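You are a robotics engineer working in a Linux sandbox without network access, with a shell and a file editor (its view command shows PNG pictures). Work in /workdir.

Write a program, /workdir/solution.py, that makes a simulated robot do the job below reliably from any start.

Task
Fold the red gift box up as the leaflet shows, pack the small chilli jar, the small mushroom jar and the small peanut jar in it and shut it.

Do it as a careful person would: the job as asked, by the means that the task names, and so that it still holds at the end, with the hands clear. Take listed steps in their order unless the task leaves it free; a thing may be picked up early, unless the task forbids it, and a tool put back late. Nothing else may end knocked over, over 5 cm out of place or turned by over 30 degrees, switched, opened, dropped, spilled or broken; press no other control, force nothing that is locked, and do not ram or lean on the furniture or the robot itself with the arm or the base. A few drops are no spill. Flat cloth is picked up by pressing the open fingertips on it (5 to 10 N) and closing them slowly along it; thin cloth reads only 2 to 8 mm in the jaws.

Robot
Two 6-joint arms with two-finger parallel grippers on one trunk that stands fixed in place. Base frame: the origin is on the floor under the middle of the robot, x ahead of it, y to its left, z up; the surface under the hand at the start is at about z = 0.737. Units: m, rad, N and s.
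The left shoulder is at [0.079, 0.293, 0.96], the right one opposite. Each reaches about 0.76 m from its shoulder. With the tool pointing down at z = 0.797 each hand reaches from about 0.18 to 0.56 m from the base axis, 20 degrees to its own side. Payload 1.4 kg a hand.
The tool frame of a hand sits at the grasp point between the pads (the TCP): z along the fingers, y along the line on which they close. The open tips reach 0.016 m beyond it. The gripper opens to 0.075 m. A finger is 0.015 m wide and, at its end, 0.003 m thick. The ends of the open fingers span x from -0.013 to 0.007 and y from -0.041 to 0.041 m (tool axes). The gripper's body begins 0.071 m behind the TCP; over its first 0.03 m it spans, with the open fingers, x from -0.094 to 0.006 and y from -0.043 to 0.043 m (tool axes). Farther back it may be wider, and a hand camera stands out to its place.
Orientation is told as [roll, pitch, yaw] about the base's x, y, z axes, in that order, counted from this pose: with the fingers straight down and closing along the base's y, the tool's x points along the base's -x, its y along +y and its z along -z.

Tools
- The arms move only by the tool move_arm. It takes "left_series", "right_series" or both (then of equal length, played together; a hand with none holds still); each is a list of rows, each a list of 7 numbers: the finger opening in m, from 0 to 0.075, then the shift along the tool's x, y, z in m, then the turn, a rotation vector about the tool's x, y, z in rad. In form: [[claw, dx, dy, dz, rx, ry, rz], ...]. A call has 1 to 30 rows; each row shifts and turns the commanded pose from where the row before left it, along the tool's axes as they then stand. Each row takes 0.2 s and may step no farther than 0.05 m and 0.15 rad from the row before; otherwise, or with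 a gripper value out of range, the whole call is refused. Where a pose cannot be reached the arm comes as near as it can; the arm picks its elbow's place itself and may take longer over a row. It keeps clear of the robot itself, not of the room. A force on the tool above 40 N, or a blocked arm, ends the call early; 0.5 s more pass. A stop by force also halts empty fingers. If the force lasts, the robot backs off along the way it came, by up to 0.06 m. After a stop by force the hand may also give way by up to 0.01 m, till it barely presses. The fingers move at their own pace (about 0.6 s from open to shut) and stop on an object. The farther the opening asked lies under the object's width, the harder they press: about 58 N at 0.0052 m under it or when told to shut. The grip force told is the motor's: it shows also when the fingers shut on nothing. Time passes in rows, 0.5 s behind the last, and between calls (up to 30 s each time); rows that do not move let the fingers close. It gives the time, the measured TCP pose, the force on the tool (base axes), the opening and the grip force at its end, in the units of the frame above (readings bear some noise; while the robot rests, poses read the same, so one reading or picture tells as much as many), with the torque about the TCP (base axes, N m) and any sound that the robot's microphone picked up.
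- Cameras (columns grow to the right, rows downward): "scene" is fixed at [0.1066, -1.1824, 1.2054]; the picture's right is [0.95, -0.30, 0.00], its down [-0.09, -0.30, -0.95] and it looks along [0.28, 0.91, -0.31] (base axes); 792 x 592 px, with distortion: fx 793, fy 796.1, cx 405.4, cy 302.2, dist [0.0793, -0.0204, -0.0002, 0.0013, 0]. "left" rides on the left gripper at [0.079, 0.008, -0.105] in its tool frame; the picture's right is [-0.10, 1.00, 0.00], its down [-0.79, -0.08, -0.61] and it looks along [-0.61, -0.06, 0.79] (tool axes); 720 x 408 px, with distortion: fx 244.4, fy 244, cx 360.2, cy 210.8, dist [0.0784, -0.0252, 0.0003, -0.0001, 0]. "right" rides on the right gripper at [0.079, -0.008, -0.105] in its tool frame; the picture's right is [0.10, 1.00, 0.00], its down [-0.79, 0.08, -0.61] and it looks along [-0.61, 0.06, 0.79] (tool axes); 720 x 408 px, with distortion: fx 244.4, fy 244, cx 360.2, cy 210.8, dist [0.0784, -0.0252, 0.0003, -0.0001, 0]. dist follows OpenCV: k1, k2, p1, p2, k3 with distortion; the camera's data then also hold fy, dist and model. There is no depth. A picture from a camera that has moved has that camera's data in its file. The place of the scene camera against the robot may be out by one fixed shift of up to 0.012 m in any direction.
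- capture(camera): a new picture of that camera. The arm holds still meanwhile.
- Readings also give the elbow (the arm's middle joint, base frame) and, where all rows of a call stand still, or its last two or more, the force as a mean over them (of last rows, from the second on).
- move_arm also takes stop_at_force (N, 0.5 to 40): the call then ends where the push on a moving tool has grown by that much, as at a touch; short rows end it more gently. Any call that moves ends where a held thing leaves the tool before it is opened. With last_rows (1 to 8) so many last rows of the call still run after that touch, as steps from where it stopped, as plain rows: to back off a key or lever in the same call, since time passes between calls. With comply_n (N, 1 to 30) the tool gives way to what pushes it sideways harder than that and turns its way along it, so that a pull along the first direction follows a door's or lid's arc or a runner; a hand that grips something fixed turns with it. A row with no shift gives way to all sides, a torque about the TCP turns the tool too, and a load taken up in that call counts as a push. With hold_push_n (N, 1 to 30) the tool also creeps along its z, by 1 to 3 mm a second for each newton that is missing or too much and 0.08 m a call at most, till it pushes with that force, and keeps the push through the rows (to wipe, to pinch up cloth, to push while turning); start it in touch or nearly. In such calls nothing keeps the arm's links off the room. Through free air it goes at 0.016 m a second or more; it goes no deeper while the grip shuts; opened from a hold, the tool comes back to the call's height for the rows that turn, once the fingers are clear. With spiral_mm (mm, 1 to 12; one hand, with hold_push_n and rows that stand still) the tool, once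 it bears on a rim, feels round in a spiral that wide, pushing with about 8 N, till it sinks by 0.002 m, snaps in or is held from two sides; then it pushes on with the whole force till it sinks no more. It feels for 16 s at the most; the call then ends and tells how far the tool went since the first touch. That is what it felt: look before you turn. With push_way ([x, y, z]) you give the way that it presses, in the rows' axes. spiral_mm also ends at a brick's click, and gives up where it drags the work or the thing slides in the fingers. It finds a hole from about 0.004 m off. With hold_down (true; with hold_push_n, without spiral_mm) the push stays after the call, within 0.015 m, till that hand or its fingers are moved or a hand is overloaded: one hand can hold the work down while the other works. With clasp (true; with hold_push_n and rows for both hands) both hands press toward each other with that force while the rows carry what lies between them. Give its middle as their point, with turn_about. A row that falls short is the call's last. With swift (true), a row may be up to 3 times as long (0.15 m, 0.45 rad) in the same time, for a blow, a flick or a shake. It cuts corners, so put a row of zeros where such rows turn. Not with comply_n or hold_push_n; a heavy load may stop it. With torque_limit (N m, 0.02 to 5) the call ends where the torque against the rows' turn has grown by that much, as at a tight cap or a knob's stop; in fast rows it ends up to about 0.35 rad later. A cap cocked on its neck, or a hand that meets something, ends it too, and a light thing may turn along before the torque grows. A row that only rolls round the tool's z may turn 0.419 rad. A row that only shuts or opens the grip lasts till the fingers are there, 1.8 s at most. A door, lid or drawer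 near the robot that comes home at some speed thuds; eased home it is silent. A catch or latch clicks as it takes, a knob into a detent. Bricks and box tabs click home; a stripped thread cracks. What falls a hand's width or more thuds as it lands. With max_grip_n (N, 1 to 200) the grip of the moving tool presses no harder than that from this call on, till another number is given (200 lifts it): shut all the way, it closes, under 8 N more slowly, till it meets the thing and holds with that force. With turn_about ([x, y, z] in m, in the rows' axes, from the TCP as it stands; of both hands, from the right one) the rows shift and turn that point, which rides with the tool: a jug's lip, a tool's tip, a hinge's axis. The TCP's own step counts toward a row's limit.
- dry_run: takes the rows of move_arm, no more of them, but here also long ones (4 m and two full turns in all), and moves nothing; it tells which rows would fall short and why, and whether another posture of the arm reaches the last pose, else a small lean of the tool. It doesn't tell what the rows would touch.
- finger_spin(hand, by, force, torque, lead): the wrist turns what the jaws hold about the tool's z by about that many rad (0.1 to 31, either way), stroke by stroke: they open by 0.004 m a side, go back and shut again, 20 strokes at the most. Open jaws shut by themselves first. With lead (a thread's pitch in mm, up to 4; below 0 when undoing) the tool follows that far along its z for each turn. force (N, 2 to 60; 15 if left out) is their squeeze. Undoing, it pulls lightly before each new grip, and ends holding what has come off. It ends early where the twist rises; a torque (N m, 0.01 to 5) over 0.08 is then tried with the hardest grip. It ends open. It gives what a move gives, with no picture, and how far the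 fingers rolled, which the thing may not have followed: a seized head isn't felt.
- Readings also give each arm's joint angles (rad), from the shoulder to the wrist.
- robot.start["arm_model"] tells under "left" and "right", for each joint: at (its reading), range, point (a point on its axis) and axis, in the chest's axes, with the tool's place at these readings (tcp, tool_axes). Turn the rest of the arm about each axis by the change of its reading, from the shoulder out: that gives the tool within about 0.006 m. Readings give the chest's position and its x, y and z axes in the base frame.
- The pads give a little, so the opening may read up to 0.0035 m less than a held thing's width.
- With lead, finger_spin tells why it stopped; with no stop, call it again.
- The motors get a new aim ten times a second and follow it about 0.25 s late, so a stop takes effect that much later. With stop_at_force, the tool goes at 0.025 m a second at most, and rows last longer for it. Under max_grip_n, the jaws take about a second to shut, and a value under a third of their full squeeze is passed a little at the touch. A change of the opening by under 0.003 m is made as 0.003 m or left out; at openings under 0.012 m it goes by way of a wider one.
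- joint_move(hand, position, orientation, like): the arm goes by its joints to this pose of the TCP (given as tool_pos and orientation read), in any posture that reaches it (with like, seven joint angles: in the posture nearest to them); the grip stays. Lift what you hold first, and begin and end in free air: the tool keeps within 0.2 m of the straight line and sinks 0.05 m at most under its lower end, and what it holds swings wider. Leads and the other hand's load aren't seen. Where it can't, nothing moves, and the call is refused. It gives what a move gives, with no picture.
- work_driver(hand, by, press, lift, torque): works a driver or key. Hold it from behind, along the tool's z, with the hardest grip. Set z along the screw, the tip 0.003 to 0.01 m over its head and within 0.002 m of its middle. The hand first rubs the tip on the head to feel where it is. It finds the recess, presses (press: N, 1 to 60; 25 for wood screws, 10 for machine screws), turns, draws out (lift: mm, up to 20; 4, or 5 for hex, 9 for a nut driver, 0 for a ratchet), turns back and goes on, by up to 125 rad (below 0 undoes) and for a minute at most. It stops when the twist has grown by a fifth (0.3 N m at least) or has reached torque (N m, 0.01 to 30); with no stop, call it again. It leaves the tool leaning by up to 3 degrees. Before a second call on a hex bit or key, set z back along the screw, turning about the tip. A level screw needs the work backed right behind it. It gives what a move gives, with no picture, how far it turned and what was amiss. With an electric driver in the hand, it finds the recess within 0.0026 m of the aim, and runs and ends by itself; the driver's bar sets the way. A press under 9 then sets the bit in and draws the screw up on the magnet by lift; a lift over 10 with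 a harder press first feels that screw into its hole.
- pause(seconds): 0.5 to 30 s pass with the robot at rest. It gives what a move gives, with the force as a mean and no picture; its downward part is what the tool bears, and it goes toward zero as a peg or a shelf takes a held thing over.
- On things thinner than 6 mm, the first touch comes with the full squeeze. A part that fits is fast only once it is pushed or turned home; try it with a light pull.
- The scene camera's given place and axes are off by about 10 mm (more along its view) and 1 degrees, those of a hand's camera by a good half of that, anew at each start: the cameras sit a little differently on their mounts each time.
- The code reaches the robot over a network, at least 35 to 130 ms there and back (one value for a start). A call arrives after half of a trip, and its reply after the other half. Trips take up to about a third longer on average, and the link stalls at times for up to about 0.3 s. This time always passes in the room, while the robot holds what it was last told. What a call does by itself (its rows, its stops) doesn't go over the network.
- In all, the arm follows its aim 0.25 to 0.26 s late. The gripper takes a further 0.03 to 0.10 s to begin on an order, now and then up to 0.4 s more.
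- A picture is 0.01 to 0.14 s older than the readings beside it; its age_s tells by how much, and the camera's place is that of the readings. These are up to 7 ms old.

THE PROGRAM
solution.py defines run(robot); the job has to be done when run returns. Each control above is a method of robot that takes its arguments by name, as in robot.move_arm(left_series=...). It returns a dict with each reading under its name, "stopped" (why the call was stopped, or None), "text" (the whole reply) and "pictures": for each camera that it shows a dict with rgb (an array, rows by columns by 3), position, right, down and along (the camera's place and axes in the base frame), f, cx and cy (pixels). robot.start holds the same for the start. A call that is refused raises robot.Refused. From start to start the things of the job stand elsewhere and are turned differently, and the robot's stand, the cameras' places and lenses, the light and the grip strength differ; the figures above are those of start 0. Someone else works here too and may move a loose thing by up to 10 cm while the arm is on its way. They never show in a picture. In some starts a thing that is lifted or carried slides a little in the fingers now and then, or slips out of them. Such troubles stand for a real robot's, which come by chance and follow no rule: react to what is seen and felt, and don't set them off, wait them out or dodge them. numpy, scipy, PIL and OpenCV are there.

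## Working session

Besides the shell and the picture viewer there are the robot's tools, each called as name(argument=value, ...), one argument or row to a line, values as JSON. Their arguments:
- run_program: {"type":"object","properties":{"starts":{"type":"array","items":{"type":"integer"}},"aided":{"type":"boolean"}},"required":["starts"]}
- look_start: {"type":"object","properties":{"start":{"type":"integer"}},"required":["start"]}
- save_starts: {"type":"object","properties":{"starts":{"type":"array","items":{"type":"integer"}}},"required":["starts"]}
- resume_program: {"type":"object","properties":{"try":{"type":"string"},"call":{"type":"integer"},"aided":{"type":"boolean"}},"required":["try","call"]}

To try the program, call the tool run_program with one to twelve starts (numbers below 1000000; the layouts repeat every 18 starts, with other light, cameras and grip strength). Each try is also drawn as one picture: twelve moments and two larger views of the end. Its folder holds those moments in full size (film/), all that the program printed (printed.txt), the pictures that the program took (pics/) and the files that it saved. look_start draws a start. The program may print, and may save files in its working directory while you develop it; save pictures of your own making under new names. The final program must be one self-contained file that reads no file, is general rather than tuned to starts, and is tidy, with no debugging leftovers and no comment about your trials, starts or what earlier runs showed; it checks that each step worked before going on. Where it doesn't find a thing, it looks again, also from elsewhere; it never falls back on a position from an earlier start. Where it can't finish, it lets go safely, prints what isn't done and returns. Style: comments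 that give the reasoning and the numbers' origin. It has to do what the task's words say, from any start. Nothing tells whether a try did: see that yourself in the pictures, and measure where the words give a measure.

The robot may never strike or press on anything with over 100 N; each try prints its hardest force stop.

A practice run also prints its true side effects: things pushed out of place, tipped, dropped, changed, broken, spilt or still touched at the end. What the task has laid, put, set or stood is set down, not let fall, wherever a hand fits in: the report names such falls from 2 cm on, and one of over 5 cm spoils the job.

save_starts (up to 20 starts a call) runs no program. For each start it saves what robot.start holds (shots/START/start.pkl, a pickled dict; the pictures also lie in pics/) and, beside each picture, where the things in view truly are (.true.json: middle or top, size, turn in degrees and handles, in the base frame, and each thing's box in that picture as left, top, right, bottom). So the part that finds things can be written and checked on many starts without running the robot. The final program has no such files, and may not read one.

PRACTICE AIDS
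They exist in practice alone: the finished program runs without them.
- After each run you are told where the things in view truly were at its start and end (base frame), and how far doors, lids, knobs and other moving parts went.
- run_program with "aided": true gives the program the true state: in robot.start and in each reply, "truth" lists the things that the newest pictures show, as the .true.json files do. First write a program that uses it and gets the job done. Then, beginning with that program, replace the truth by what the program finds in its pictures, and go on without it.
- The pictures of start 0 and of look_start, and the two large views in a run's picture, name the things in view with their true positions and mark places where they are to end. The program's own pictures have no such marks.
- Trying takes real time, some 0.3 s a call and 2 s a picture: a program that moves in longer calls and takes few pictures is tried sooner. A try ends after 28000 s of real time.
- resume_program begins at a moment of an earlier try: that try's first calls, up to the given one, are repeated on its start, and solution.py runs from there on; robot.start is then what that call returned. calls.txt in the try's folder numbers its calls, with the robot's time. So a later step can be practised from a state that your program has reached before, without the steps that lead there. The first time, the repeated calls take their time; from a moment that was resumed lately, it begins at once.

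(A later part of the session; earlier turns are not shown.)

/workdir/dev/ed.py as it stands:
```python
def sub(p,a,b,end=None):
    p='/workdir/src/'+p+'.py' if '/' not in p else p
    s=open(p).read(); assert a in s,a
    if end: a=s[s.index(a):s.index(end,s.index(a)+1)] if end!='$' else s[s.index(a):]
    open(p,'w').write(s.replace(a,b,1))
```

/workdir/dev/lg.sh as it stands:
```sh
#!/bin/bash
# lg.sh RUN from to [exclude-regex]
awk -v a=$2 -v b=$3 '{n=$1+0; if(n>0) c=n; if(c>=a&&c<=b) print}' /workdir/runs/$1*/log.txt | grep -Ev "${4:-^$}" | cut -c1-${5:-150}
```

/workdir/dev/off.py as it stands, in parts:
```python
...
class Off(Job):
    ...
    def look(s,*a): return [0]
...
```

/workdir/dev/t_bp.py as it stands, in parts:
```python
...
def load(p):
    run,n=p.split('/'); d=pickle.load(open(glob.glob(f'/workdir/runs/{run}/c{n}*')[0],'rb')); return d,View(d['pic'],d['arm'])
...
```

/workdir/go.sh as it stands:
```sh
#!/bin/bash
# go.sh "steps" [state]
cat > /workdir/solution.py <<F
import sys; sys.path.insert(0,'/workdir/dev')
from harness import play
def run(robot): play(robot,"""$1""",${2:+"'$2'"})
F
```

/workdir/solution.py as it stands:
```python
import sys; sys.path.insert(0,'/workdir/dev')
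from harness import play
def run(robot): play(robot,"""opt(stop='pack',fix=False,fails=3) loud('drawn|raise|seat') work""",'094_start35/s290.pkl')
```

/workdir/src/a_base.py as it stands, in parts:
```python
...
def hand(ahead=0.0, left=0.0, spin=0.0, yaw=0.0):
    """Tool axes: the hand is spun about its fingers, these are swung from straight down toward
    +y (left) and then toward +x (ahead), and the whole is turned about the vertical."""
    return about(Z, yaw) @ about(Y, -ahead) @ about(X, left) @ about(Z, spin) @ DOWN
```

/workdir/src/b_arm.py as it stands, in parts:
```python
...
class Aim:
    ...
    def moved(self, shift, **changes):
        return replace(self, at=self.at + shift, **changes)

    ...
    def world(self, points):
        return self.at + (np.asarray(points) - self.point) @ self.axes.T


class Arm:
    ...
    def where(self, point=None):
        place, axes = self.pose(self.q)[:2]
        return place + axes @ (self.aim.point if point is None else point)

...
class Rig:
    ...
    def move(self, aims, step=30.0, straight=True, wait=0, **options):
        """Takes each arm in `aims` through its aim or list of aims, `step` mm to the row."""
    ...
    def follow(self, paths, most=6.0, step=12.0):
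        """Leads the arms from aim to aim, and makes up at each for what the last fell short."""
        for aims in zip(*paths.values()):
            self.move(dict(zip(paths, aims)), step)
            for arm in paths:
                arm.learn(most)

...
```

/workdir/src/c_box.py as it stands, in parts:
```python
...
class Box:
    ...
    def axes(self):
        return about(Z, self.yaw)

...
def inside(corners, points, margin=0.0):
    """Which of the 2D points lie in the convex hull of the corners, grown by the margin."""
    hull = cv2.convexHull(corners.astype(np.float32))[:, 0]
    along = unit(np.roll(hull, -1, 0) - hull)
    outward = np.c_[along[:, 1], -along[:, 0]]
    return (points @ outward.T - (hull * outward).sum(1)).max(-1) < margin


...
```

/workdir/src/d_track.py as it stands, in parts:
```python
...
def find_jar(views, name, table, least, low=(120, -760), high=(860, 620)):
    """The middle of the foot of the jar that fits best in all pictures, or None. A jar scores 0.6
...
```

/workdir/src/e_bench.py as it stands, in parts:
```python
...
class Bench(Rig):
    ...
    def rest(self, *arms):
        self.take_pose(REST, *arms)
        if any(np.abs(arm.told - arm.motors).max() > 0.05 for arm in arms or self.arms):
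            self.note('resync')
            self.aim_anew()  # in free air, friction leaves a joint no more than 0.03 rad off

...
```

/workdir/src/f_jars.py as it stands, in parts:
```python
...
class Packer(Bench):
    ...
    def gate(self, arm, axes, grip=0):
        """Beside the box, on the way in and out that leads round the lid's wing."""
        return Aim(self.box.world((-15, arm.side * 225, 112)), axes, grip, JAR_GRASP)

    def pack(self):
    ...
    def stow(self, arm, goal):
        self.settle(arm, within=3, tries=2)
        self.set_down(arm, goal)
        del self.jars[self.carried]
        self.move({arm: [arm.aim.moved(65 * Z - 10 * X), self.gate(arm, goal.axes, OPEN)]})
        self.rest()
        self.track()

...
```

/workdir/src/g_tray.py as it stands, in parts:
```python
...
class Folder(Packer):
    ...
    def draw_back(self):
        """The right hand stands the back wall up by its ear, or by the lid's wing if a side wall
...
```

```bash
cd /workdir && dev/lg.sh 096_start35 346 412 'pry|raise|down|push' | cut -c1-150; grep -h -o "right inner wall middle[^;]*;" -r runs/09*/ 2>/dev/null | head; ls runs/096_start35 | grep -v pkl
```

```text
347 roll 68.0 67.6 Re(0,1,3)F(1,1,-4) rfe=90 row=90 rwt=53 riw=14
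348 roll 68.0 67.6 Re(0,-5,-2)F(1,1,-4) row=86 rwt=92
349 roll 58.0 57.8 Re(0,-4,-2)F(1,2,-4)
350 roll 49.7 50.0 Re(3,-2,5)F(2,2,-4) row=89 rwt=98 riw=25
351 roll 41.7 40.3 Re(4,-2,5)F(1,1,-3) riw=46
352 roll 39.0 37.4 Re(4,-1,7)F(1,1,-4) riw=57
    ## heard: click, click
    ## 353 move_arm 519.6 stopped in row 7 (right hand): the held thing left the tool; the commanded pose is now the measured one
356 roll 18.4 Re(-2,-2,-2)F(0,1,-2) rwt=80 riw=99 box(0,-0,0,2,0)
357 seat shut 9.3 Re(-10,-1,-3)F(4,0,-3)
358 seat 9.3 Re(-8,-3,3)F(4,1,-26) rwt=91 riw=90
359 seat open Re(-8,-0,3)F(5,1,-28) riw=88
366 track (384,2,2) e(1.8,-0.1,0.6) fw=90/89 bw=87/87 l=7/6 0.5s
366 == fold the left wall t=222/536 fw=89 bw=87 lfe=88 rfe=90 row=90 rwt=93 riw=88 box(-2,0,0,-1,0)
377 track (384,0,3) e(1.5,-1.9,0.4) fw=90/89 bw=87/87 l=6/6 lwt=22 0.7s
385 roll 68.0 68.2 Le(1,-1,4)F(2,-3,-5) lfe=90 lbe=90 low=90 lwt=55 liw=12
386 roll 68.0 68.2 Le(1,3,-2)F(1,-1,-3) low=87 lwt=92
387 roll 58.0 58.3 Le(-2,5,-4)F(1,-2,-4) lwt=95
388 roll 49.7 49.4 Le(1,4,4)F(1,-2,-4) low=90 lwt=99 liw=24
389 roll 41.7 40.3 Le(3,4,3)F(0,-1,-2) liw=45
390 roll 39.0 37.8 Le(4,2,5)F(0,-2,-3) liw=56
    ## 391 move_arm 573.6 stopped in row 7 (left hand): the held thing left the tool; the commanded pose is now the measured one
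394 roll 17.5 Le(4,-1,3)F(-0,-1,-3) lwt=69 liw=108 box(1,1,0,-1,0)
395 seat shut 9.1 Le(-6,2,-1)F(2,-0,-2) liw=111
    ## heard: click, click
396 seat 9.3 Le(-5,1,2)F(2,-0,-23) lwt=91 liw=90
397 seat open Le(-4,-2,4)F(4,-0,-27) bw=88
399 seat 8.6 Le(-4,0,4)F(4,-0,-21) Re(-11,-2,3)F(4,-1,-28) box(3,1,0,-0,0)
400 seat open Re(-11,1,2)F(6,-1,-30)
406 track (388,2,2) e(1.3,-0.2,-0.4) fw=92/89 bw=88/89 l=7/6 0.5s
412 track (390,2,1) e(3.1,0.7,0.1) l=6 0.5s
412 == pack the jars t=375/602 bw=89 low=90 lwt=90 liw=89 box(-3,-1,0,-0,0)
stopped before pack the jars 412 375
calls.txt
film
film.png
log.txt
pics
printed.txt
solution.py
```

```bash
cd /workdir && cat dev/t_r.py; ls runs/094_start21/s*.pkl | head -5; sed -n 9,16p runs/094_start21/log.txt | cut -c1-330; sed -n 40,43p runs/094_start21/calls.txt | cut -c1-300
```

```text
import sys,pickle; sys.path[:0]=['/workdir/src','/workdir/dev']
from e_steps import *
np.set_printoptions(suppress=True,precision=1,linewidth=200)
class D(Job):
    def move(s,aims,step=30,straight=True,wait=0,**o):
        for arm,w in aims.items():
            for aim in w if isinstance(w,list) else [w]:
                e=arm.solve(aim,arm.goal if straight else None)[1]
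                p=arm.plan(aim,step,straight); arm.q=arm.motors=arm.goal; arm.grip=arm.width=aim.grip
                print(arm.name[0],aim.at,round(e,1),np.degrees(arm.goal),np.degrees(arm.told-arm.goal),len(p))
    def track(s,*a): raise SystemExit
    def pinch(s,*a): raise SystemExit
j=D.__new__(D); j.__dict__=pickle.load(open('/workdir/runs/'+sys.argv[1],'rb')); exec(sys.argv[2])
runs/094_start21/s0.pkl
runs/094_start21/s105.pkl
runs/094_start21/s139.pkl
runs/094_start21/s15.pkl
runs/094_start21/s180.pkl
38 == move the jars aside t=122/64 box(2,1,0,0,0)
41 jar seen [ 3.  -1.3  0. ] Re(2,-0,2)F(1,-0,-2)
42 fail a move ended early: right hand out of reach, approached as far as the arm can: row 1 (row 1: the arm would meet the robot's body; short by 0.009 m and clear_table:132 park:123 pick:74 follow:319 Le(-2,-0,-1)F(0,0,1) Re(-7,11,26)F(10,-12,-45)
51 track (276,86,-23) e(-2.3,-0.4,-0.3) 0.4s
jars c(464,379)e(2,-0) m(476,288)e(3,-0) p(226,-358)e(-2,-1)
61 == move the jars aside t=167/96
64 jar seen [ 1.9 -0.6  0. ] Re(1,1,1)F(0,-0,-1)
67 jar 44.7 Re(-1,-2,-1)F(-0,1,3)
40 68.5 s move_arm
41 68.6 s capture
42 69.4 s move_arm
43 69.5 s capture
```

```bash
cd /workdir && for s in s38 s61; do python3 dev/t_r.py 094_start21/$s.pkl "
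a=j.right
for p in (30,40,50,15,54):
    aim=j.jar_aim(a,'peanut',j.jars['peanut'],p)
    if aim:
        print(p,np.degrees(np.arctan2(aim.axes[1,2],aim.axes[0,2])))
        for b in (60,35,0):
            q=a.solve(aim.backed(b))[0]; pl,ax,pts,_=a.chain(q); print('  ',b,'cam',pl+ax@CAMERA,aim.backed(b).world(CAMERA),'wr',pl+ax@WRIST,'J4',pts[3],a.leeway(q))
"; done
```

```text
30 -79.55701021654866
   60 cam [ 192.  -191.7  877. ] [ 195.3 -194.3  876.9] wr [ 211.6 -265.8 1008. ] J4 [ 209.7 -277.3 1061.1] 6.964331756292836
   35 cam [ 194.3 -205.1  854.6] [ 197.5 -206.6  855.2] wr [ 214.  -278.5  985.9] J4 [ 208.6 -290.  1038.7] 9.339120401752098
   0 cam [ 197.3 -223.7  823.1] [ 200.7 -223.8  824.9] wr [ 217.1 -296.4  954.8] J4 [ 207.1 -306.8 1007. ] 12.31290042157795
15 -79.55701021654866
   60 cam [ 196.8 -229.1  914.4] [ 201.4 -227.3  916.5] wr [ 223.7 -331.4 1023.1] J4 [ 214.7 -334.7 1073.4] 17.69711484810253
   35 cam [ 197.8 -235.9  889.5] [ 202.5 -233.7  892.4] wr [ 224.8 -338.   998.4] J4 [ 215.3 -340.7 1048.6] 12.83580891308577
   0 cam [ 199.  -245.3  854.6] [ 204.2 -242.6  858.6] wr [ 226.2 -347.2  963.6] J4 [ 216.1 -349.2 1013.7] 14.032188439940484
30 -99.30108426817421
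   60 cam [ 248.4 -186.5  876.7] [ 252.7 -192.9  876.9] wr [ 241.8 -264.6 1006.6] J4 [ 249.9 -274.3 1059.1] 63.37422846364328
   35 cam [ 246.4 -199.7  854.4] [ 250.6 -205.2  855.2] wr [ 239.9 -277.3  984.6] J4 [ 245.3 -287.9 1037.4] 61.37390278449695
   0 cam [ 243.3 -218.3  823.1] [ 247.8 -222.5  824.9] wr [ 236.9 -295.2  953.7] J4 [ 238.2 -306.3 1006.8] 58.294064409194704
15 -79.30108426817421
   60 cam [ 196.3 -228.4  914.4] [ 200.8 -226.6  916.5] wr [ 223.6 -330.6 1023.1] J4 [ 214.6 -333.9 1073.4] 17.150173233597947
   35 cam [ 197.3 -235.1  889.6] [ 202.  -233.   892.4] wr [ 224.7 -337.2  998.4] J4 [ 215.3 -339.9 1048.6] 12.310976265262724
   0 cam [ 198.6 -244.5  854.6] [ 203.7 -241.9  858.6] wr [ 226.2 -346.4  963.6] J4 [ 216.1 -348.4 1013.7] 13.550004049784718
```

```bash
cd /workdir && python3 - <<'E'
import sys; sys.path.insert(0,'dev')
from ed import sub
sub('b_arm','''            for (x, _, z), radius in zip(aim.world([CAMERA, WRIST]), (20, 45)):
''','''            radii = 20 + 15 * abs(aim.axes[0, 1]), 45  # the camera is wider than it is deep
            for (x, _, z), radius in zip(aim.world([CAMERA, WRIST]), radii):
''')
sub('f_jars','''    def pack(self):
        box = self.box
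        spot, pitch, side = BERTHS[len(self.jars) - 1]
''','''    def pack(self):
        box = self.box
        spot, pitch, side = BERTHS[len(self.jars) - 1]
        if self.carried in self.jars and inside(FLOOR, box.own(self.jars[self.carried])[:2]):
            return self.retake(spot, pitch)
''')
sub('f_jars','''    def retake(self):''','''    def look_in(self):
        """Whether the jar that was last carried has slipped into the box; if so, notes where."""
        box, arm = self.box, self.left
        beside, above = (box.aim((-28, y, 110), hand(12, 0, 90), 35, mirror=True) for y in (-230, -40))
        self.fly({arm: beside})
        self.fly({arm: above}, True)
        # In the shade of the walls the label is dark, which halves a jar's score.
        place = find_jar(self.look(arm), self.carried, box.origin[2] + CARD, 0.3,
                         box.origin[:2] - (42, 78), box.origin[:2] + (43, 79))
        self.fly({arm: beside}, True)
        self.rest()
        if place is not None:
            self.jars[self.carried] = place
        return place is not None

    def retake(self, spot, pitch):
        """Stands a jar that has slipped into the box at its place there."""
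        box, place = self.box, self.jars[self.carried]
        arm = self.left if spot[1] > 0 else self.right
        pitch = min(pitch, np.interp(box.own(place)[0], (-35, -16, 0, 22), (28, 33, 33, 40)))
        hold = Aim(place + 27 * Z, box.axes @ hand(pitch), 60, JAR_GRASP)
        self.fly({arm: self.gate(arm, hold.axes, 60)})
        self.follow({arm: [hold.moved(80 * Z - 10 * X), hold.moved(35 * Z), hold]}, step=25)
        self.move({arm: replace(hold, grip=0)}, wait=3)
        self.stow(arm, box.aim((*spot, box.own(arm.where())[2]), hand(pitch), 0, JAR_GRASP))
''','$')
sub('f_jars','''        box, arm = self.box, self.left
        beside, above = (box.aim((-28, y, 110), hand(12, 0, 90), 35, mirror=True) for y in (-230, -40))
''','''        box = self.box
        arm = self.left if BERTHS[len(self.jars) - 1][0][1] > 0 else self.right
        beside, above = (box.aim((-28, y, 110), hand(12, 0, 90), 35, mirror=arm.side > 0) for y in (-230, -40))
''')
sub('e_steps','self.retake()','self.look_in()')
E
./go.sh "opt(fix=False,fails=6) work"
```

```text
(no output)
```

run_program(
  starts=[26,27,30,32,33,34],
  aided=true,
)

```text
start 26: the program ran to its end; ended at 887 s after 584 calls; force stops 0; side effects: none; picture: runs/097_start26/film.png
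truly, at the start (base frame, m): red gift box middle [0.38, -0.03, 0.75], turned -75.0 degrees; small chilli jar middle [0.253, 0.26, 0.768], turned 31.0 degrees; red gift box inside top [0.383, -0.029, 0.752], turned -75.0 degrees; small mushroom jar middle [0.506, 0.216, 0.768], turned -145.0 degrees; small peanut jar middle [0.384, -0.439, 0.768], turned 117.0 degrees; red gift box left inner wall middle [0.328, 0.17, 0.75], turned to 0.0 degrees (shut 90.0, open 0.0); red gift box right front ear middle [0.322, -0.177, 0.75], turned to -0.0 degrees (shut 90.0, open 0.0); red gift box left wall top middle [0.336, 0.136, 0.75], turned to 0.0 degrees (shut 90.0, open 0.0); red gift box left outer wall middle [0.345, 0.101, 0.75], turned to 0.0 degrees (shut 90.0, open 0.0); red gift box front wall middle [0.289, -0.054, 0.75], turned to 0.0 degrees (shut 90.0, open 0.0); red gift box left back ear middle [0.437, 0.116, 0.75], turned to 0.0 degrees (shut 90.0, open 0.0); red gift box right outer wall middle [0.414, -0.162, 0.75], turned to 0.0 degrees (shut 90.0, open 0.0); red gift box right wall top middle [0.423, -0.197, 0.75], turned to 0.0 degrees (shut 90.0, open 0.0); red gift box left front ear middle [0.258, 0.07, 0.75], turned to -0.0 degrees (shut 90.0, open 0.0); red gift box right inner wall middle [0.432, -0.231, 0.75], turned to 0.0 degrees (shut 90.0, open 0.0); red gift box left lid wing middle [0.532, 0.129, 0.75], turned to 0.0 degrees (shut 90.0, open 0.0)
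truly, at the end (base frame, m): red gift box left wall top middle [0.371, 0.096, 0.815], turned to 89.5 degrees (shut 90.0, open 0.0); red gift box right wall top middle [0.394, -0.103, 0.815], turned to 91.3 degrees (shut 90.0, open 0.0); red gift box left outer wall middle [0.37, 0.099, 0.783], turned to 89.6 degrees (shut 90.0, open 0.0); red gift box left lid wing middle [0.372, 0.088, 0.789], turned to 90.4 degrees (shut 90.0, open 0.0); red gift box left inner wall middle [0.371, 0.092, 0.783], turned to 89.9 degrees (shut 90.0, open 0.0); red gift box right outer wall middle [0.395, -0.107, 0.783], turned to 89.6 degrees (shut 90.0, open 0.0); red gift box right lid wing middle [0.394, -0.095, 0.789], turned to 91.0 degrees (shut 90.0, open 0.0); red gift box right inner wall middle [0.394, -0.099, 0.783], turned to 88.1 degrees (shut 90.0, open 0.0); red gift box lid middle [0.383, -0.004, 0.813], turned to 91.0 degrees (shut 90.0, open 0.0); red gift box front wall middle [0.321, -0.011, 0.782], turned to 89.2 degrees (shut 90.0, open 0.0); red gift box tuck flap middle [0.324, -0.011, 0.781], turned to 88.6 degrees (shut 90.0, open 0.0); red gift box back wall middle [0.443, 0.003, 0.783], turned to 91.2 degrees (shut 90.0, open 0.0)
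truly, parts that move: red gift box left inner wall turns from 90 (shut) to 0 (open) degrees: 0 at the start, 0 to 109.7 on the way, 89.9 at the end; red gift box right front ear turns from 90 (shut) to 0 (open) degrees: -0 at the start, -2.9 to 171.3 on the way, 89.5 at the end; red gift box left wall top turns from 90 (shut) to 0 (open) degrees: 0 at the start, -0.3 to 99.2 on the way, 89.5 at the end; red gift box left outer wall turns from 90 (shut) to 0 (open) degrees: 0 at the start, -2.4 to 90.4 on the way, 89.6 at the end; red gift box front wall turns from 90 (shut) to 0 (open) degrees: 0 at the start, 0 to 137 on the way, 89.2 at the end; red gift box left back ear turns from 90 (shut) to 0 (open) degrees: 0 at the start, 0 to 172 on the way, 89.5 at the end; red gift box right outer wall turns from 90 (shut) to 0 (open) degrees: 0 at the start, -4.3 to 90.4 on the way, 89.6 at the end; red gift box right wall top turns from 90 (shut) to 0 (open) degrees: 0 at the start, -0.2 to 95.5 on the way, 91.3 at the end
Could not move the jars aside: the mushroom jar is no longer where it was. Trying again.
42 fail the mushroom jar is no longer where it was clear_table:132 park:123 pick:73 Le(0,-2,3)F(1,-0,-1) Re(0,2,1)F(-0,-0,-0)
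DONE 584 1689

start 27: the program ran to its end; ended at 797 s after 551 calls; force stops 0; side effects: none; picture: runs/097_start27/film.png
truly, at the start (base frame, m): red gift box middle [0.366, -0.178, 0.741], turned -110.0 degrees; small chilli jar middle [0.498, 0.197, 0.759], turned -8.0 degrees; red gift box inside top [0.37, -0.179, 0.743], turned -110.0 degrees; small mushroom jar middle [0.588, 0.056, 0.759], turned 87.0 degrees; small peanut jar middle [0.452, -0.625, 0.759], turned -142.0 degrees; red gift box right outer wall middle [0.321, -0.306, 0.741], turned to 0.0 degrees (shut 90.0, open 0.0); red gift box right front ear middle [0.236, -0.267, 0.741], turned to -0.0 degrees (shut 90.0, open 0.0); red gift box right wall top middle [0.309, -0.34, 0.741], turned to 0.0 degrees (shut 90.0, open 0.0); red gift box front wall middle [0.278, -0.146, 0.741], turned to 0.0 degrees (shut 90.0, open 0.0); red gift box right inner wall middle [0.297, -0.373, 0.741], turned to 0.0 degrees (shut 90.0, open 0.0); red gift box right back ear middle [0.411, -0.329, 0.741], turned to 0.0 degrees (shut 90.0, open 0.0); red gift box back wall middle [0.455, -0.209, 0.741], turned to -0.0 degrees (shut 90.0, open 0.0); red gift box right lid wing middle [0.504, -0.35, 0.741], turned to 0.0 degrees (shut 90.0, open 0.0); red gift box left front ear middle [0.322, -0.027, 0.741], turned to -0.0 degrees (shut 90.0, open 0.0); red gift box left outer wall middle [0.412, -0.049, 0.741], turned to 0.0 degrees (shut 90.0, open 0.0); red gift box lid middle [0.542, -0.24, 0.741], turned to -0.0 degrees (shut 90.0, open 0.0)
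truly, at the end (base frame, m): red gift box left wall top middle [0.418, 0.1, 0.806], turned to 91.1 degrees (shut 90.0, open 0.0); red gift box right wall top middle [0.419, -0.1, 0.806], turned to 90.9 degrees (shut 90.0, open 0.0); red gift box left outer wall middle [0.418, 0.104, 0.774], turned to 89.6 degrees (shut 90.0, open 0.0); red gift box right outer wall middle [0.419, -0.103, 0.774], turned to 89.6 degrees (shut 90.0, open 0.0); red gift box left lid wing middle [0.419, 0.092, 0.78], turned to 89.8 degrees (shut 90.0, open 0.0); red gift box right lid wing middle [0.419, -0.092, 0.78], turned to 90.2 degrees (shut 90.0, open 0.0); red gift box left inner wall middle [0.418, 0.096, 0.774], turned to 88.3 degrees (shut 90.0, open 0.0); red gift box right inner wall middle [0.419, -0.096, 0.774], turned to 88.5 degrees (shut 90.0, open 0.0); red gift box lid middle [0.419, 0.0, 0.804], turned to 91.1 degrees (shut 90.0, open 0.0); red gift box front wall middle [0.357, 0.0, 0.773], turned to 89.3 degrees (shut 90.0, open 0.0); red gift box back wall middle [0.479, 0.0, 0.774], turned to 91.1 degrees (shut 90.0, open 0.0)
truly, parts that move: red gift box right outer wall turns from 90 (shut) to 0 (open) degrees: 0 at the start, -5.1 to 90.4 on the way, 89.6 at the end; red gift box right front ear turns from 90 (shut) to 0 (open) degrees: -0 at the start, -3.1 to 171.9 on the way, 89.5 at the end; red gift box right wall top turns from 90 (shut) to 0 (open) degrees: 0 at the start, -0.1 to 98.7 on the way, 90.9 at the end; red gift box front wall turns from 90 (shut) to 0 (open) degrees: 0 at the start, 0 to 137.2 on the way, 89.3 at the end; red gift box right inner wall turns from 90 (shut) to 0 (open) degrees: 0 at the start, 0 to 110.2 on the way, 88.5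 at the end; red gift box right back ear turns from 90 (shut) to 0 (open) degrees: 0 at the start, 0 to 172 on the way, 89.5 at the end; red gift box back wall turns from 90 (shut) to 0 (open) degrees: -0 at the start, -0.1 to 91.2 on the way, 91.1 at the end; red gift box right lid wing turns from 90 (shut) to 0 (open) degrees: 0 at the start, -2.4 to 172 on the way, 90.2 at the end
DONE 551 1543

start 30: the program ran to its end; ended at 862 s after 610 calls; force stops 0; side effects: none; picture: runs/097_start30/film.png
truly, at the start (base frame, m): red gift box middle [0.41, 0.004, 0.737], turned -94.0 degrees; small chilli jar middle [0.498, 0.3, 0.755], turned -107.0 degrees; red gift box inside top [0.413, 0.003, 0.738], turned -94.0 degrees; small mushroom jar middle [0.661, 0.23, 0.755], turned -100.0 degrees; small peanut jar middle [0.446, -0.357, 0.755], turned 10.0 degrees; red gift box right front ear middle [0.309, -0.118, 0.737], turned to -0.0 degrees (shut 90.0, open 0.0); red gift box right outer wall middle [0.401, -0.132, 0.737], turned to 0.0 degrees (shut 90.0, open 0.0); red gift box right wall top middle [0.399, -0.168, 0.737], turned to 0.0 degrees (shut 90.0, open 0.0); red gift box right inner wall middle [0.396, -0.203, 0.737], turned to 0.0 degrees (shut 90.0, open 0.0); red gift box front wall middle [0.316, 0.01, 0.737], turned to 0.0 degrees (shut 90.0, open 0.0); red gift box right back ear middle [0.494, -0.129, 0.737], turned to 0.0 degrees (shut 90.0, open 0.0); red gift box back wall middle [0.503, -0.002, 0.737], turned to -0.0 degrees (shut 90.0, open 0.0); red gift box left front ear middle [0.325, 0.137, 0.737], turned to -0.0 degrees (shut 90.0, open 0.0); red gift box right lid wing middle [0.589, -0.124, 0.737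], turned to 0.0 degrees (shut 90.0, open 0.0); red gift box left outer wall middle [0.418, 0.139, 0.737], turned to 0.0 degrees (shut 90.0, open 0.0); red gift box lid middle [0.596, -0.008, 0.737], turned to -0.0 degrees (shut 90.0, open 0.0)
truly, at the end (base frame, m): red gift box right wall top middle [0.394, -0.108, 0.802], turned to 91.1 degrees (shut 90.0, open 0.0); red gift box left wall top middle [0.373, 0.092, 0.802], turned to 90.9 degrees (shut 90.0, open 0.0); red gift box right outer wall middle [0.394, -0.111, 0.77], turned to 89.6 degrees (shut 90.0, open 0.0); red gift box right lid wing middle [0.393, -0.099, 0.775], turned to 90.3 degrees (shut 90.0, open 0.0); red gift box right inner wall middle [0.393, -0.104, 0.77], turned to 88.3 degrees (shut 90.0, open 0.0); red gift box left outer wall middle [0.373, 0.095, 0.77], turned to 89.6 degrees (shut 90.0, open 0.0); red gift box left lid wing middle [0.374, 0.083, 0.775], turned to 90.5 degrees (shut 90.0, open 0.0); red gift box left inner wall middle [0.374, 0.088, 0.77], turned to 88.5 degrees (shut 90.0, open 0.0); red gift box lid middle [0.384, -0.008, 0.8], turned to 91.0 degrees (shut 90.0, open 0.0); red gift box front wall middle [0.322, -0.014, 0.769], turned to 89.2 degrees (shut 90.0, open 0.0); red gift box tuck flap middle [0.325, -0.014, 0.768], turned to 88.6 degrees (shut 90.0, open 0.0); red gift box back wall middle [0.444, -0.002, 0.77], turned to 91.2 degrees (shut 90.0, open 0.0)
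truly, parts that move: red gift box right front ear turns from 90 (shut) to 0 (open) degrees: -0 at the start, -3.2 to 171.6 on the way, 89.5 at the end; red gift box right outer wall turns from 90 (shut) to 0 (open) degrees: 0 at the start, -4.4 to 90.4 on the way, 89.6 at the end; red gift box right wall top turns from 90 (shut) to 0 (open) degrees: 0 at the start, -0.1 to 99.1 on the way, 91.1 at the end; red gift box right inner wall turns from 90 (shut) to 0 (open) degrees: 0 at the start, 0 to 109.8 on the way, 88.3 at the end; red gift box front wall turns from 90 (shut) to 0 (open) degrees: 0 at the start, 0 to 137.3 on the way, 89.2 at the end; red gift box right back ear turns from 90 (shut) to 0 (open) degrees: 0 at the start, 0 to 172 on the way, 89.6 at the end; red gift box back wall turns from 90 (shut) to 0 (open) degrees: -0 at the start, -0.1 to 91.2 on the way, 91.2 at the end; red gift box left front ear turns from 90 (shut) to 0 (open) degrees: -0 at the start, -4 to 172 on the way, 89.5 at the end
Could not move the jars aside: the peanut jar is no longer where it was. Trying again.
18 fail the peanut jar is no longer where it was clear_table:132 park:123 pick:73 Le(-1,-3,4)F(-0,-0,1) Re(-0,0,2)F(1,-0,-1)
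DONE 610 1636

start 32: the program ran to its end; ended at 849 s after 575 calls; force stops 0; side effects: none; picture: runs/097_start32/film.png
truly, at the start (base frame, m): red gift box middle [0.323, 0.039, 0.747], turned -59.0 degrees; small chilli jar middle [0.47, 0.423, 0.765], turned -172.0 degrees; red gift box inside top [0.327, 0.041, 0.748], turned -59.0 degrees; small mushroom jar middle [0.333, 0.272, 0.765], turned -170.0 degrees; small peanut jar middle [0.478, -0.259, 0.765], turned 165.0 degrees; red gift box front wall middle [0.243, -0.009, 0.747], turned to 0.0 degrees (shut 90.0, open 0.0); red gift box right front ear middle [0.309, -0.118, 0.747], turned to -0.0 degrees (shut 90.0, open 0.0); red gift box left back ear middle [0.337, 0.196, 0.747], turned to 0.0 degrees (shut 90.0, open 0.0); red gift box right outer wall middle [0.393, -0.078, 0.747], turned to 0.0 degrees (shut 90.0, open 0.0); red gift box left wall top middle [0.235, 0.186, 0.747], turned to 0.0 degrees (shut 90.0, open 0.0); red gift box left inner wall middle [0.217, 0.217, 0.747], turned to 0.0 degrees (shut 90.0, open 0.0); red gift box left outer wall middle [0.253, 0.156, 0.747], turned to 0.0 degrees (shut 90.0, open 0.0); red gift box left lid wing middle [0.424, 0.234, 0.747], turned to 0.0 degrees (shut 90.0, open 0.0); red gift box right wall top middle [0.411, -0.109, 0.747], turned to 0.0 degrees (shut 90.0, open 0.0); red gift box left front ear middle [0.178, 0.101, 0.747], turned to -0.0 degrees (shut 90.0, open 0.0); red gift box back wall middle [0.404, 0.087, 0.747], turned to -0.0 degrees (shut 90.0, open 0.0)
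truly, at the end (base frame, m): red gift box right wall top middle [0.422, -0.103, 0.812], turned to 90.6 degrees (shut 90.0, open 0.0); red gift box left wall top middle [0.406, 0.096, 0.812], turned to 91.7 degrees (shut 90.0, open 0.0); red gift box right outer wall middle [0.423, -0.107, 0.78], turned to 89.6 degrees (shut 90.0, open 0.0); red gift box left outer wall middle [0.405, 0.1, 0.78], turned to 89.6 degrees (shut 90.0, open 0.0); red gift box right lid wing middle [0.422, -0.094, 0.785], turned to 92.2 degrees (shut 90.0, open 0.0); red gift box right inner wall middle [0.422, -0.099, 0.78], turned to 88.8 degrees (shut 90.0, open 0.0); red gift box left lid wing middle [0.407, 0.088, 0.785], turned to 90.3 degrees (shut 90.0, open 0.0); red gift box left inner wall middle [0.406, 0.093, 0.78], turned to 87.6 degrees (shut 90.0, open 0.0); red gift box lid middle [0.414, -0.003, 0.81], turned to 91.0 degrees (shut 90.0, open 0.0); red gift box front wall middle [0.352, -0.009, 0.779], turned to 89.2 degrees (shut 90.0, open 0.0); red gift box back wall middle [0.475, 0.002, 0.78], turned to 91.2 degrees (shut 90.0, open 0.0)
truly, parts that move: red gift box front wall turns from 90 (shut) to 0 (open) degrees: 0 at the start, 0 to 137.2 on the way, 89.2 at the end; red gift box right front ear turns from 90 (shut) to 0 (open) degrees: -0 at the start, -2.9 to 171.7 on the way, 89.5 at the end; red gift box left back ear turns from 90 (shut) to 0 (open) degrees: 0 at the start, 0 to 172 on the way, 89.6 at the end; red gift box right outer wall turns from 90 (shut) to 0 (open) degrees: 0 at the start, -4.5 to 90.4 on the way, 89.6 at the end; red gift box left wall top turns from 90 (shut) to 0 (open) degrees: 0 at the start, -0.3 to 99.4 on the way, 91.7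 at the end; red gift box left inner wall turns from 90 (shut) to 0 (open) degrees: 0 at the start, 0 to 99 on the way, 87.6 at the end; red gift box left outer wall turns from 90 (shut) to 0 (open) degrees: 0 at the start, -4.2 to 90.4 on the way, 89.6 at the end; red gift box left lid wing turns from 90 (shut) to 0 (open) degrees: 0 at the start, 0 to 172 on the way, 90.3 at the end
DONE 575 1635

start 33: the program ran to its end; ended at 800 s after 558 calls; force stops 0; side effects: none; picture: runs/097_start33/film.png
truly, at the start (base frame, m): red gift box middle [0.342, -0.05, 0.736], turned -100.0 degrees; small chilli jar middle [0.638, 0.101, 0.754], turned 133.0 degrees; red gift box inside top [0.346, -0.051, 0.738], turned -100.0 degrees; small mushroom jar middle [0.505, 0.313, 0.754], turned -118.0 degrees; small peanut jar middle [0.442, -0.389, 0.754], turned 121.0 degrees; red gift box left front ear middle [0.272, 0.091, 0.736], turned to -0.0 degrees (shut 90.0, open 0.0); red gift box left wall top middle [0.371, 0.119, 0.736], turned to 0.0 degrees (shut 90.0, open 0.0); red gift box left outer wall middle [0.365, 0.084, 0.736], turned to 0.0 degrees (shut 90.0, open 0.0); red gift box left inner wall middle [0.377, 0.154, 0.736], turned to 0.0 degrees (shut 90.0, open 0.0); red gift box right outer wall middle [0.318, -0.184, 0.736], turned to 0.0 degrees (shut 90.0, open 0.0); red gift box left back ear middle [0.455, 0.06, 0.736], turned to 0.0 degrees (shut 90.0, open 0.0); red gift box right front ear middle [0.229, -0.16, 0.736], turned to -0.0 degrees (shut 90.0, open 0.0); red gift box right wall top middle [0.312, -0.219, 0.736], turned to 0.0 degrees (shut 90.0, open 0.0); red gift box front wall middle [0.249, -0.034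, 0.736], turned to 0.0 degrees (shut 90.0, open 0.0); red gift box right back ear middle [0.411, -0.192, 0.736], turned to 0.0 degrees (shut 90.0, open 0.0); red gift box right inner wall middle [0.306, -0.254, 0.736], turned to 0.0 degrees (shut 90.0, open 0.0)
truly, at the end (base frame, m): red gift box left wall top middle [0.382, 0.097, 0.801], turned to 90.7 degrees (shut 90.0, open 0.0); red gift box right wall top middle [0.393, -0.103, 0.801], turned to 91.3 degrees (shut 90.0, open 0.0); red gift box left outer wall middle [0.381, 0.1, 0.769], turned to 89.6 degrees (shut 90.0, open 0.0); red gift box left lid wing middle [0.383, 0.089, 0.775], turned to 90.6 degrees (shut 90.0, open 0.0); red gift box right outer wall middle [0.393, -0.106, 0.769], turned to 89.6 degrees (shut 90.0, open 0.0); red gift box left inner wall middle [0.382, 0.093, 0.769], turned to 88.7 degrees (shut 90.0, open 0.0); red gift box right lid wing middle [0.393, -0.095, 0.775], turned to 90.3 degrees (shut 90.0, open 0.0); red gift box right inner wall middle [0.393, -0.099, 0.769], turned to 88.0 degrees (shut 90.0, open 0.0); red gift box lid middle [0.388, -0.003, 0.799], turned to 91.0 degrees (shut 90.0, open 0.0); red gift box front wall middle [0.325, -0.007, 0.769], turned to 89.2 degrees (shut 90.0, open 0.0); red gift box tuck flap middle [0.328, -0.006, 0.768], turned to 88.6 degrees (shut 90.0, open 0.0); red gift box back wall middle [0.448, 0.0, 0.769], turned to 91.2 degrees (shut 90.0, open 0.0)
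truly, parts that move: red gift box left front ear turns from 90 (shut) to 0 (open) degrees: -0 at the start, -4 to 172 on the way, 89.5 at the end; red gift box left wall top turns from 90 (shut) to 0 (open) degrees: 0 at the start, -0.3 to 99.3 on the way, 90.7 at the end; red gift box left outer wall turns from 90 (shut) to 0 (open) degrees: 0 at the start, -1.1 to 90.4 on the way, 89.6 at the end; red gift box left inner wall turns from 90 (shut) to 0 (open) degrees: 0 at the start, 0 to 105.1 on the way, 88.7 at the end; red gift box right outer wall turns from 90 (shut) to 0 (open) degrees: 0 at the start, -3.6 to 90.4 on the way, 89.6 at the end; red gift box left back ear turns from 90 (shut) to 0 (open) degrees: 0 at the start, 0 to 172 on the way, 89.6 at the end; red gift box right front ear turns from 90 (shut) to 0 (open) degrees: -0 at the start, -3.1 to 171.4 on the way, 89.5 at the end; red gift box right wall top turns from 90 (shut) to 0 (open) degrees: 0 at the start, -0.1 to 99.3 on the way, 91.3 at the end
DONE 558 1530

start 34: the program ran to its end; ended at 827 s after 593 calls; force stops 0; side effects: none; picture: runs/097_start34/film.png
truly, at the start (base frame, m): red gift box middle [0.346, -0.148, 0.75], turned -106.0 degrees; small chilli jar middle [0.412, 0.138, 0.768], turned 13.0 degrees; red gift box inside top [0.349, -0.15, 0.751], turned -106.0 degrees; small mushroom jar middle [0.499, 0.147, 0.768], turned 128.0 degrees; small peanut jar middle [0.488, -0.423, 0.768], turned 46.0 degrees; red gift box right outer wall middle [0.308, -0.279, 0.75], turned to 0.0 degrees (shut 90.0, open 0.0); red gift box right wall top middle [0.298, -0.314, 0.75], turned to 0.0 degrees (shut 90.0, open 0.0); red gift box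 right back ear middle [0.399, -0.297, 0.75], turned to 0.0 degrees (shut 90.0, open 0.0); red gift box right front ear middle [0.221, -0.245, 0.75], turned to -0.0 degrees (shut 90.0, open 0.0); red gift box back wall middle [0.436, -0.175, 0.75], turned to -0.0 degrees (shut 90.0, open 0.0); red gift box front wall middle [0.255, -0.122, 0.75], turned to 0.0 degrees (shut 90.0, open 0.0); red gift box right inner wall middle [0.288, -0.348, 0.75], turned to 0.0 degrees (shut 90.0, open 0.0); red gift box right lid wing middle [0.493, -0.312, 0.75], turned to 0.0 degrees (shut 90.0, open 0.0); red gift box lid middle [0.525, -0.2, 0.75], turned to -0.0 degrees (shut 90.0, open 0.0); red gift box left outer wall middle [0.383, -0.018, 0.75], turned to 0.0 degrees (shut 90.0, open 0.0); red gift box left back ear middle [0.47, -0.052, 0.75], turned to 0.0 degrees (shut 90.0, open 0.0)
truly, at the end (base frame, m): red gift box left wall top middle [0.414, 0.103, 0.815], turned to 90.5 degrees (shut 90.0, open 0.0); red gift box right wall top middle [0.419, -0.097, 0.815], turned to 91.1 degrees (shut 90.0, open 0.0); red gift box left outer wall middle [0.414, 0.107, 0.783], turned to 89.6 degrees (shut 90.0, open 0.0); red gift box left lid wing middle [0.415, 0.095, 0.788], turned to 90.5 degrees (shut 90.0, open 0.0); red gift box left inner wall middle [0.414, 0.1, 0.783], turned to 88.8 degrees (shut 90.0, open 0.0); red gift box right outer wall middle [0.419, -0.1, 0.783], turned to 89.6 degrees (shut 90.0, open 0.0); red gift box right lid wing middle [0.419, -0.089, 0.788], turned to 90.0 degrees (shut 90.0, open 0.0); red gift box right inner wall middle [0.419, -0.093, 0.783], turned to 88.2 degrees (shut 90.0, open 0.0); red gift box lid middle [0.417, 0.003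, 0.813], turned to 91.0 degrees (shut 90.0, open 0.0); red gift box front wall middle [0.355, 0.002, 0.782], turned to 89.2 degrees (shut 90.0, open 0.0); red gift box back wall middle [0.477, 0.005, 0.783], turned to 91.2 degrees (shut 90.0, open 0.0)
truly, parts that move: red gift box right outer wall turns from 90 (shut) to 0 (open) degrees: 0 at the start, -6 to 90.4 on the way, 89.6 at the end; red gift box right wall top turns from 90 (shut) to 0 (open) degrees: 0 at the start, -0.1 to 99.7 on the way, 91.1 at the end; red gift box right back ear turns from 90 (shut) to 0 (open) degrees: 0 at the start, 0 to 172 on the way, 89.5 at the end; red gift box right front ear turns from 90 (shut) to 0 (open) degrees: -0 at the start, -3.1 to 170.8 on the way, 89.5 at the end; red gift box back wall turns from 90 (shut) to 0 (open) degrees: -0 at the start, -0.1 to 91.2 on the way, 91.2 at the end; red gift box front wall turns from 90 (shut) to 0 (open) degrees: 0 at the start, 0 to 137.3 on the way, 89.2 at the end; red gift box right inner wall turns from 90 (shut) to 0 (open) degrees: 0 at the start, 0 to 108.1 on the way, 88.2 at the end; red gift box right lid wing turns from 90 (shut) to 0 (open) degrees: 0 at the start, -2.6 to 172 on the way, 90 at the end
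DONE 593 1624
```

```bash
cd /workdir
cat > dev/moved.py <<'E'
import sys,glob,pickle,re; sys.path[:0]=['/workdir/src','/workdir/dev']
from e_steps import *
for d in sorted(glob.glob('/workdir/runs/'+sys.argv[1])):
    last={}; o=[]
    for f in sorted(glob.glob(d+'/s*.pkl'),key=lambda f:int(re.findall(r's(\d+).pkl',f)[0])):
        n,T=pickle.load(open(f,'rb'))['saved']
        for k in ('chilli','mushroom','peanut'):
            t=T.get(f'small {k} jar')
            if not t: continue
            p=np.array(t['centre'])*1e3
            if k in last and np.linalg.norm(p-last[k])>3: o.append(f"{n}:{k[0]}({p[0]:.0f},{p[1]:.0f})d{np.linalg.norm(p-last[k]):.0f}"+(f"t{t['tilt']:.0f}" if t.get('tilt',0)>3 else ''))
            last[k]=p
    print(d[-10:],*o)
E
python3 dev/moved.py '09[47]_*'
```

```text
94_start19 29:c(382,400)d52 43:p(377,-409)d93 58:m(609,183)d134 503:p(414,-53)d358 521:c(412,43)d358 569:m(355,8)d308
94_start21 38:p(236,-358)d54 75:p(399,-405)d170 89:c(471,405)d26 105:m(541,337)d78 474:p(434,-48)d359 492:c(426,49)d359 510:m(384,0)d372 521:c(436,49)d10 521:m(394,1)d10 521:p(445,-45)d12 628:c(428,48)d10 628:m(388,-4)d9 628:p(443,-46)d4
94_start23 29:c(384,401)d254 44:m(541,331)d161 423:p(410,-54)d363 441:c(409,40)d362 458:m(374,-7)d377 469:c(420,40)d11 469:m(385,-5)d11 469:p(421,-52)d12 563:c(407,41)d19 563:m(377,-9)d15 563:p(420,-52)d7
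94_start25 29:m(618,192)d229 44:c(546,339)d111 429:p(436,-43)d427 446:c(428,51)d311 464:m(391,2)d296 475:c(440,53)d12 475:m(402,5)d11 475:p(446,-40)d10 573:c(423,51)d20 573:m(389,-1)d18 573:p(438,-41)d12
94_start31 29:p(386,-405)d88 43:c(474,403)d50 68:m(504,303)d25 91:m(478,302)d26 105:m(544,335)d74 478:p(415,-50)d356 508:c(459,401)d15 526:c(412,45)d359 545:m(376,3)d372 556:c(423,43)d9 556:m(385,-2)d10 556:p(425,-51)d10 622:c(419,43)d4 622:m(381,-3)d4 622:p(422,-52)d3 650:c(407,41)d12 650:m(371,-7)d11 650:p(415,-54)d7
94_start35 44:c(380,397)d242 59:m(602,176)d211
97_start26 38:c(388,397)d192 59:m(483,295)d82 73:m(546,327)d71 440:p(416,-52)d388 458:c(415,47)d351 458:p(415,-49)d3 475:m(381,-1)d367 486:c(427,47)d12 486:m(389,0)d8 486:p(424,-49)d9 584:c(396,46)d33 584:m(365,-6)d29 584:p(406,-51)d21
97_start27 29:c(612,189)d114 44:m(613,276)d221 409:p(422,-48)d578 428:m(421,50)d297 428:p(420,-45)d4 446:c(382,2)d296 457:c(393,1)d11 457:m(434,49)d13 457:p(433,-45)d13 551:c(397,-2)d4 551:p(439,-47)d4
97_start30 35:p(398,-379)d53 49:p(395,-401)d22 63:c(543,336)d58 430:p(423,-52)d350 447:c(422,44)d316 447:p(422,-49)d3 464:m(387,-4)d360 475:c(433,45)d11 475:m(396,-4)d9 475:p(434,-49)d12 574:c(413,42)d22 574:m(376,-7)d23 574:p(415,-52)d21 610:c(400,39)d13 610:m(365,-13)d13 610:p(407,-56)d9
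97_start32 31:m(547,336)d223 45:p(547,-335)d103 424:p(430,-48)d310 442:c(436,46)d379 459:m(392,-2)d372 470:c(446,46)d10 470:m(403,-3)d11 470:p(441,-48)d11 512:p(445,-46)d3 575:c(434,46)d14 575:m(393,-7)d14 575:p(436,-48)d10
97_start33 29:m(543,330)d42 44:c(620,184)d85 408:p(416,-51)d339 425:m(414,46)d312 443:c(379,-1)d304 454:c(388,-2)d9 454:m(424,45)d10 454:p(424,-50)d9 558:c(370,-5)d22 558:m(403,44)d24 558:p(410,-50)d18
97_start34 32:c(620,187)d214 47:m(617,274)d173 440:p(434,-45)d382 460:m(430,50)d292 460:p(432,-41)d4 477:c(390,5)d293 488:c(402,5)d12 488:m(444,49)d14 488:p(443,-42)d11 593:c(399,4)d5 593:m(438,50)d7 593:p(442,-41)d3
```

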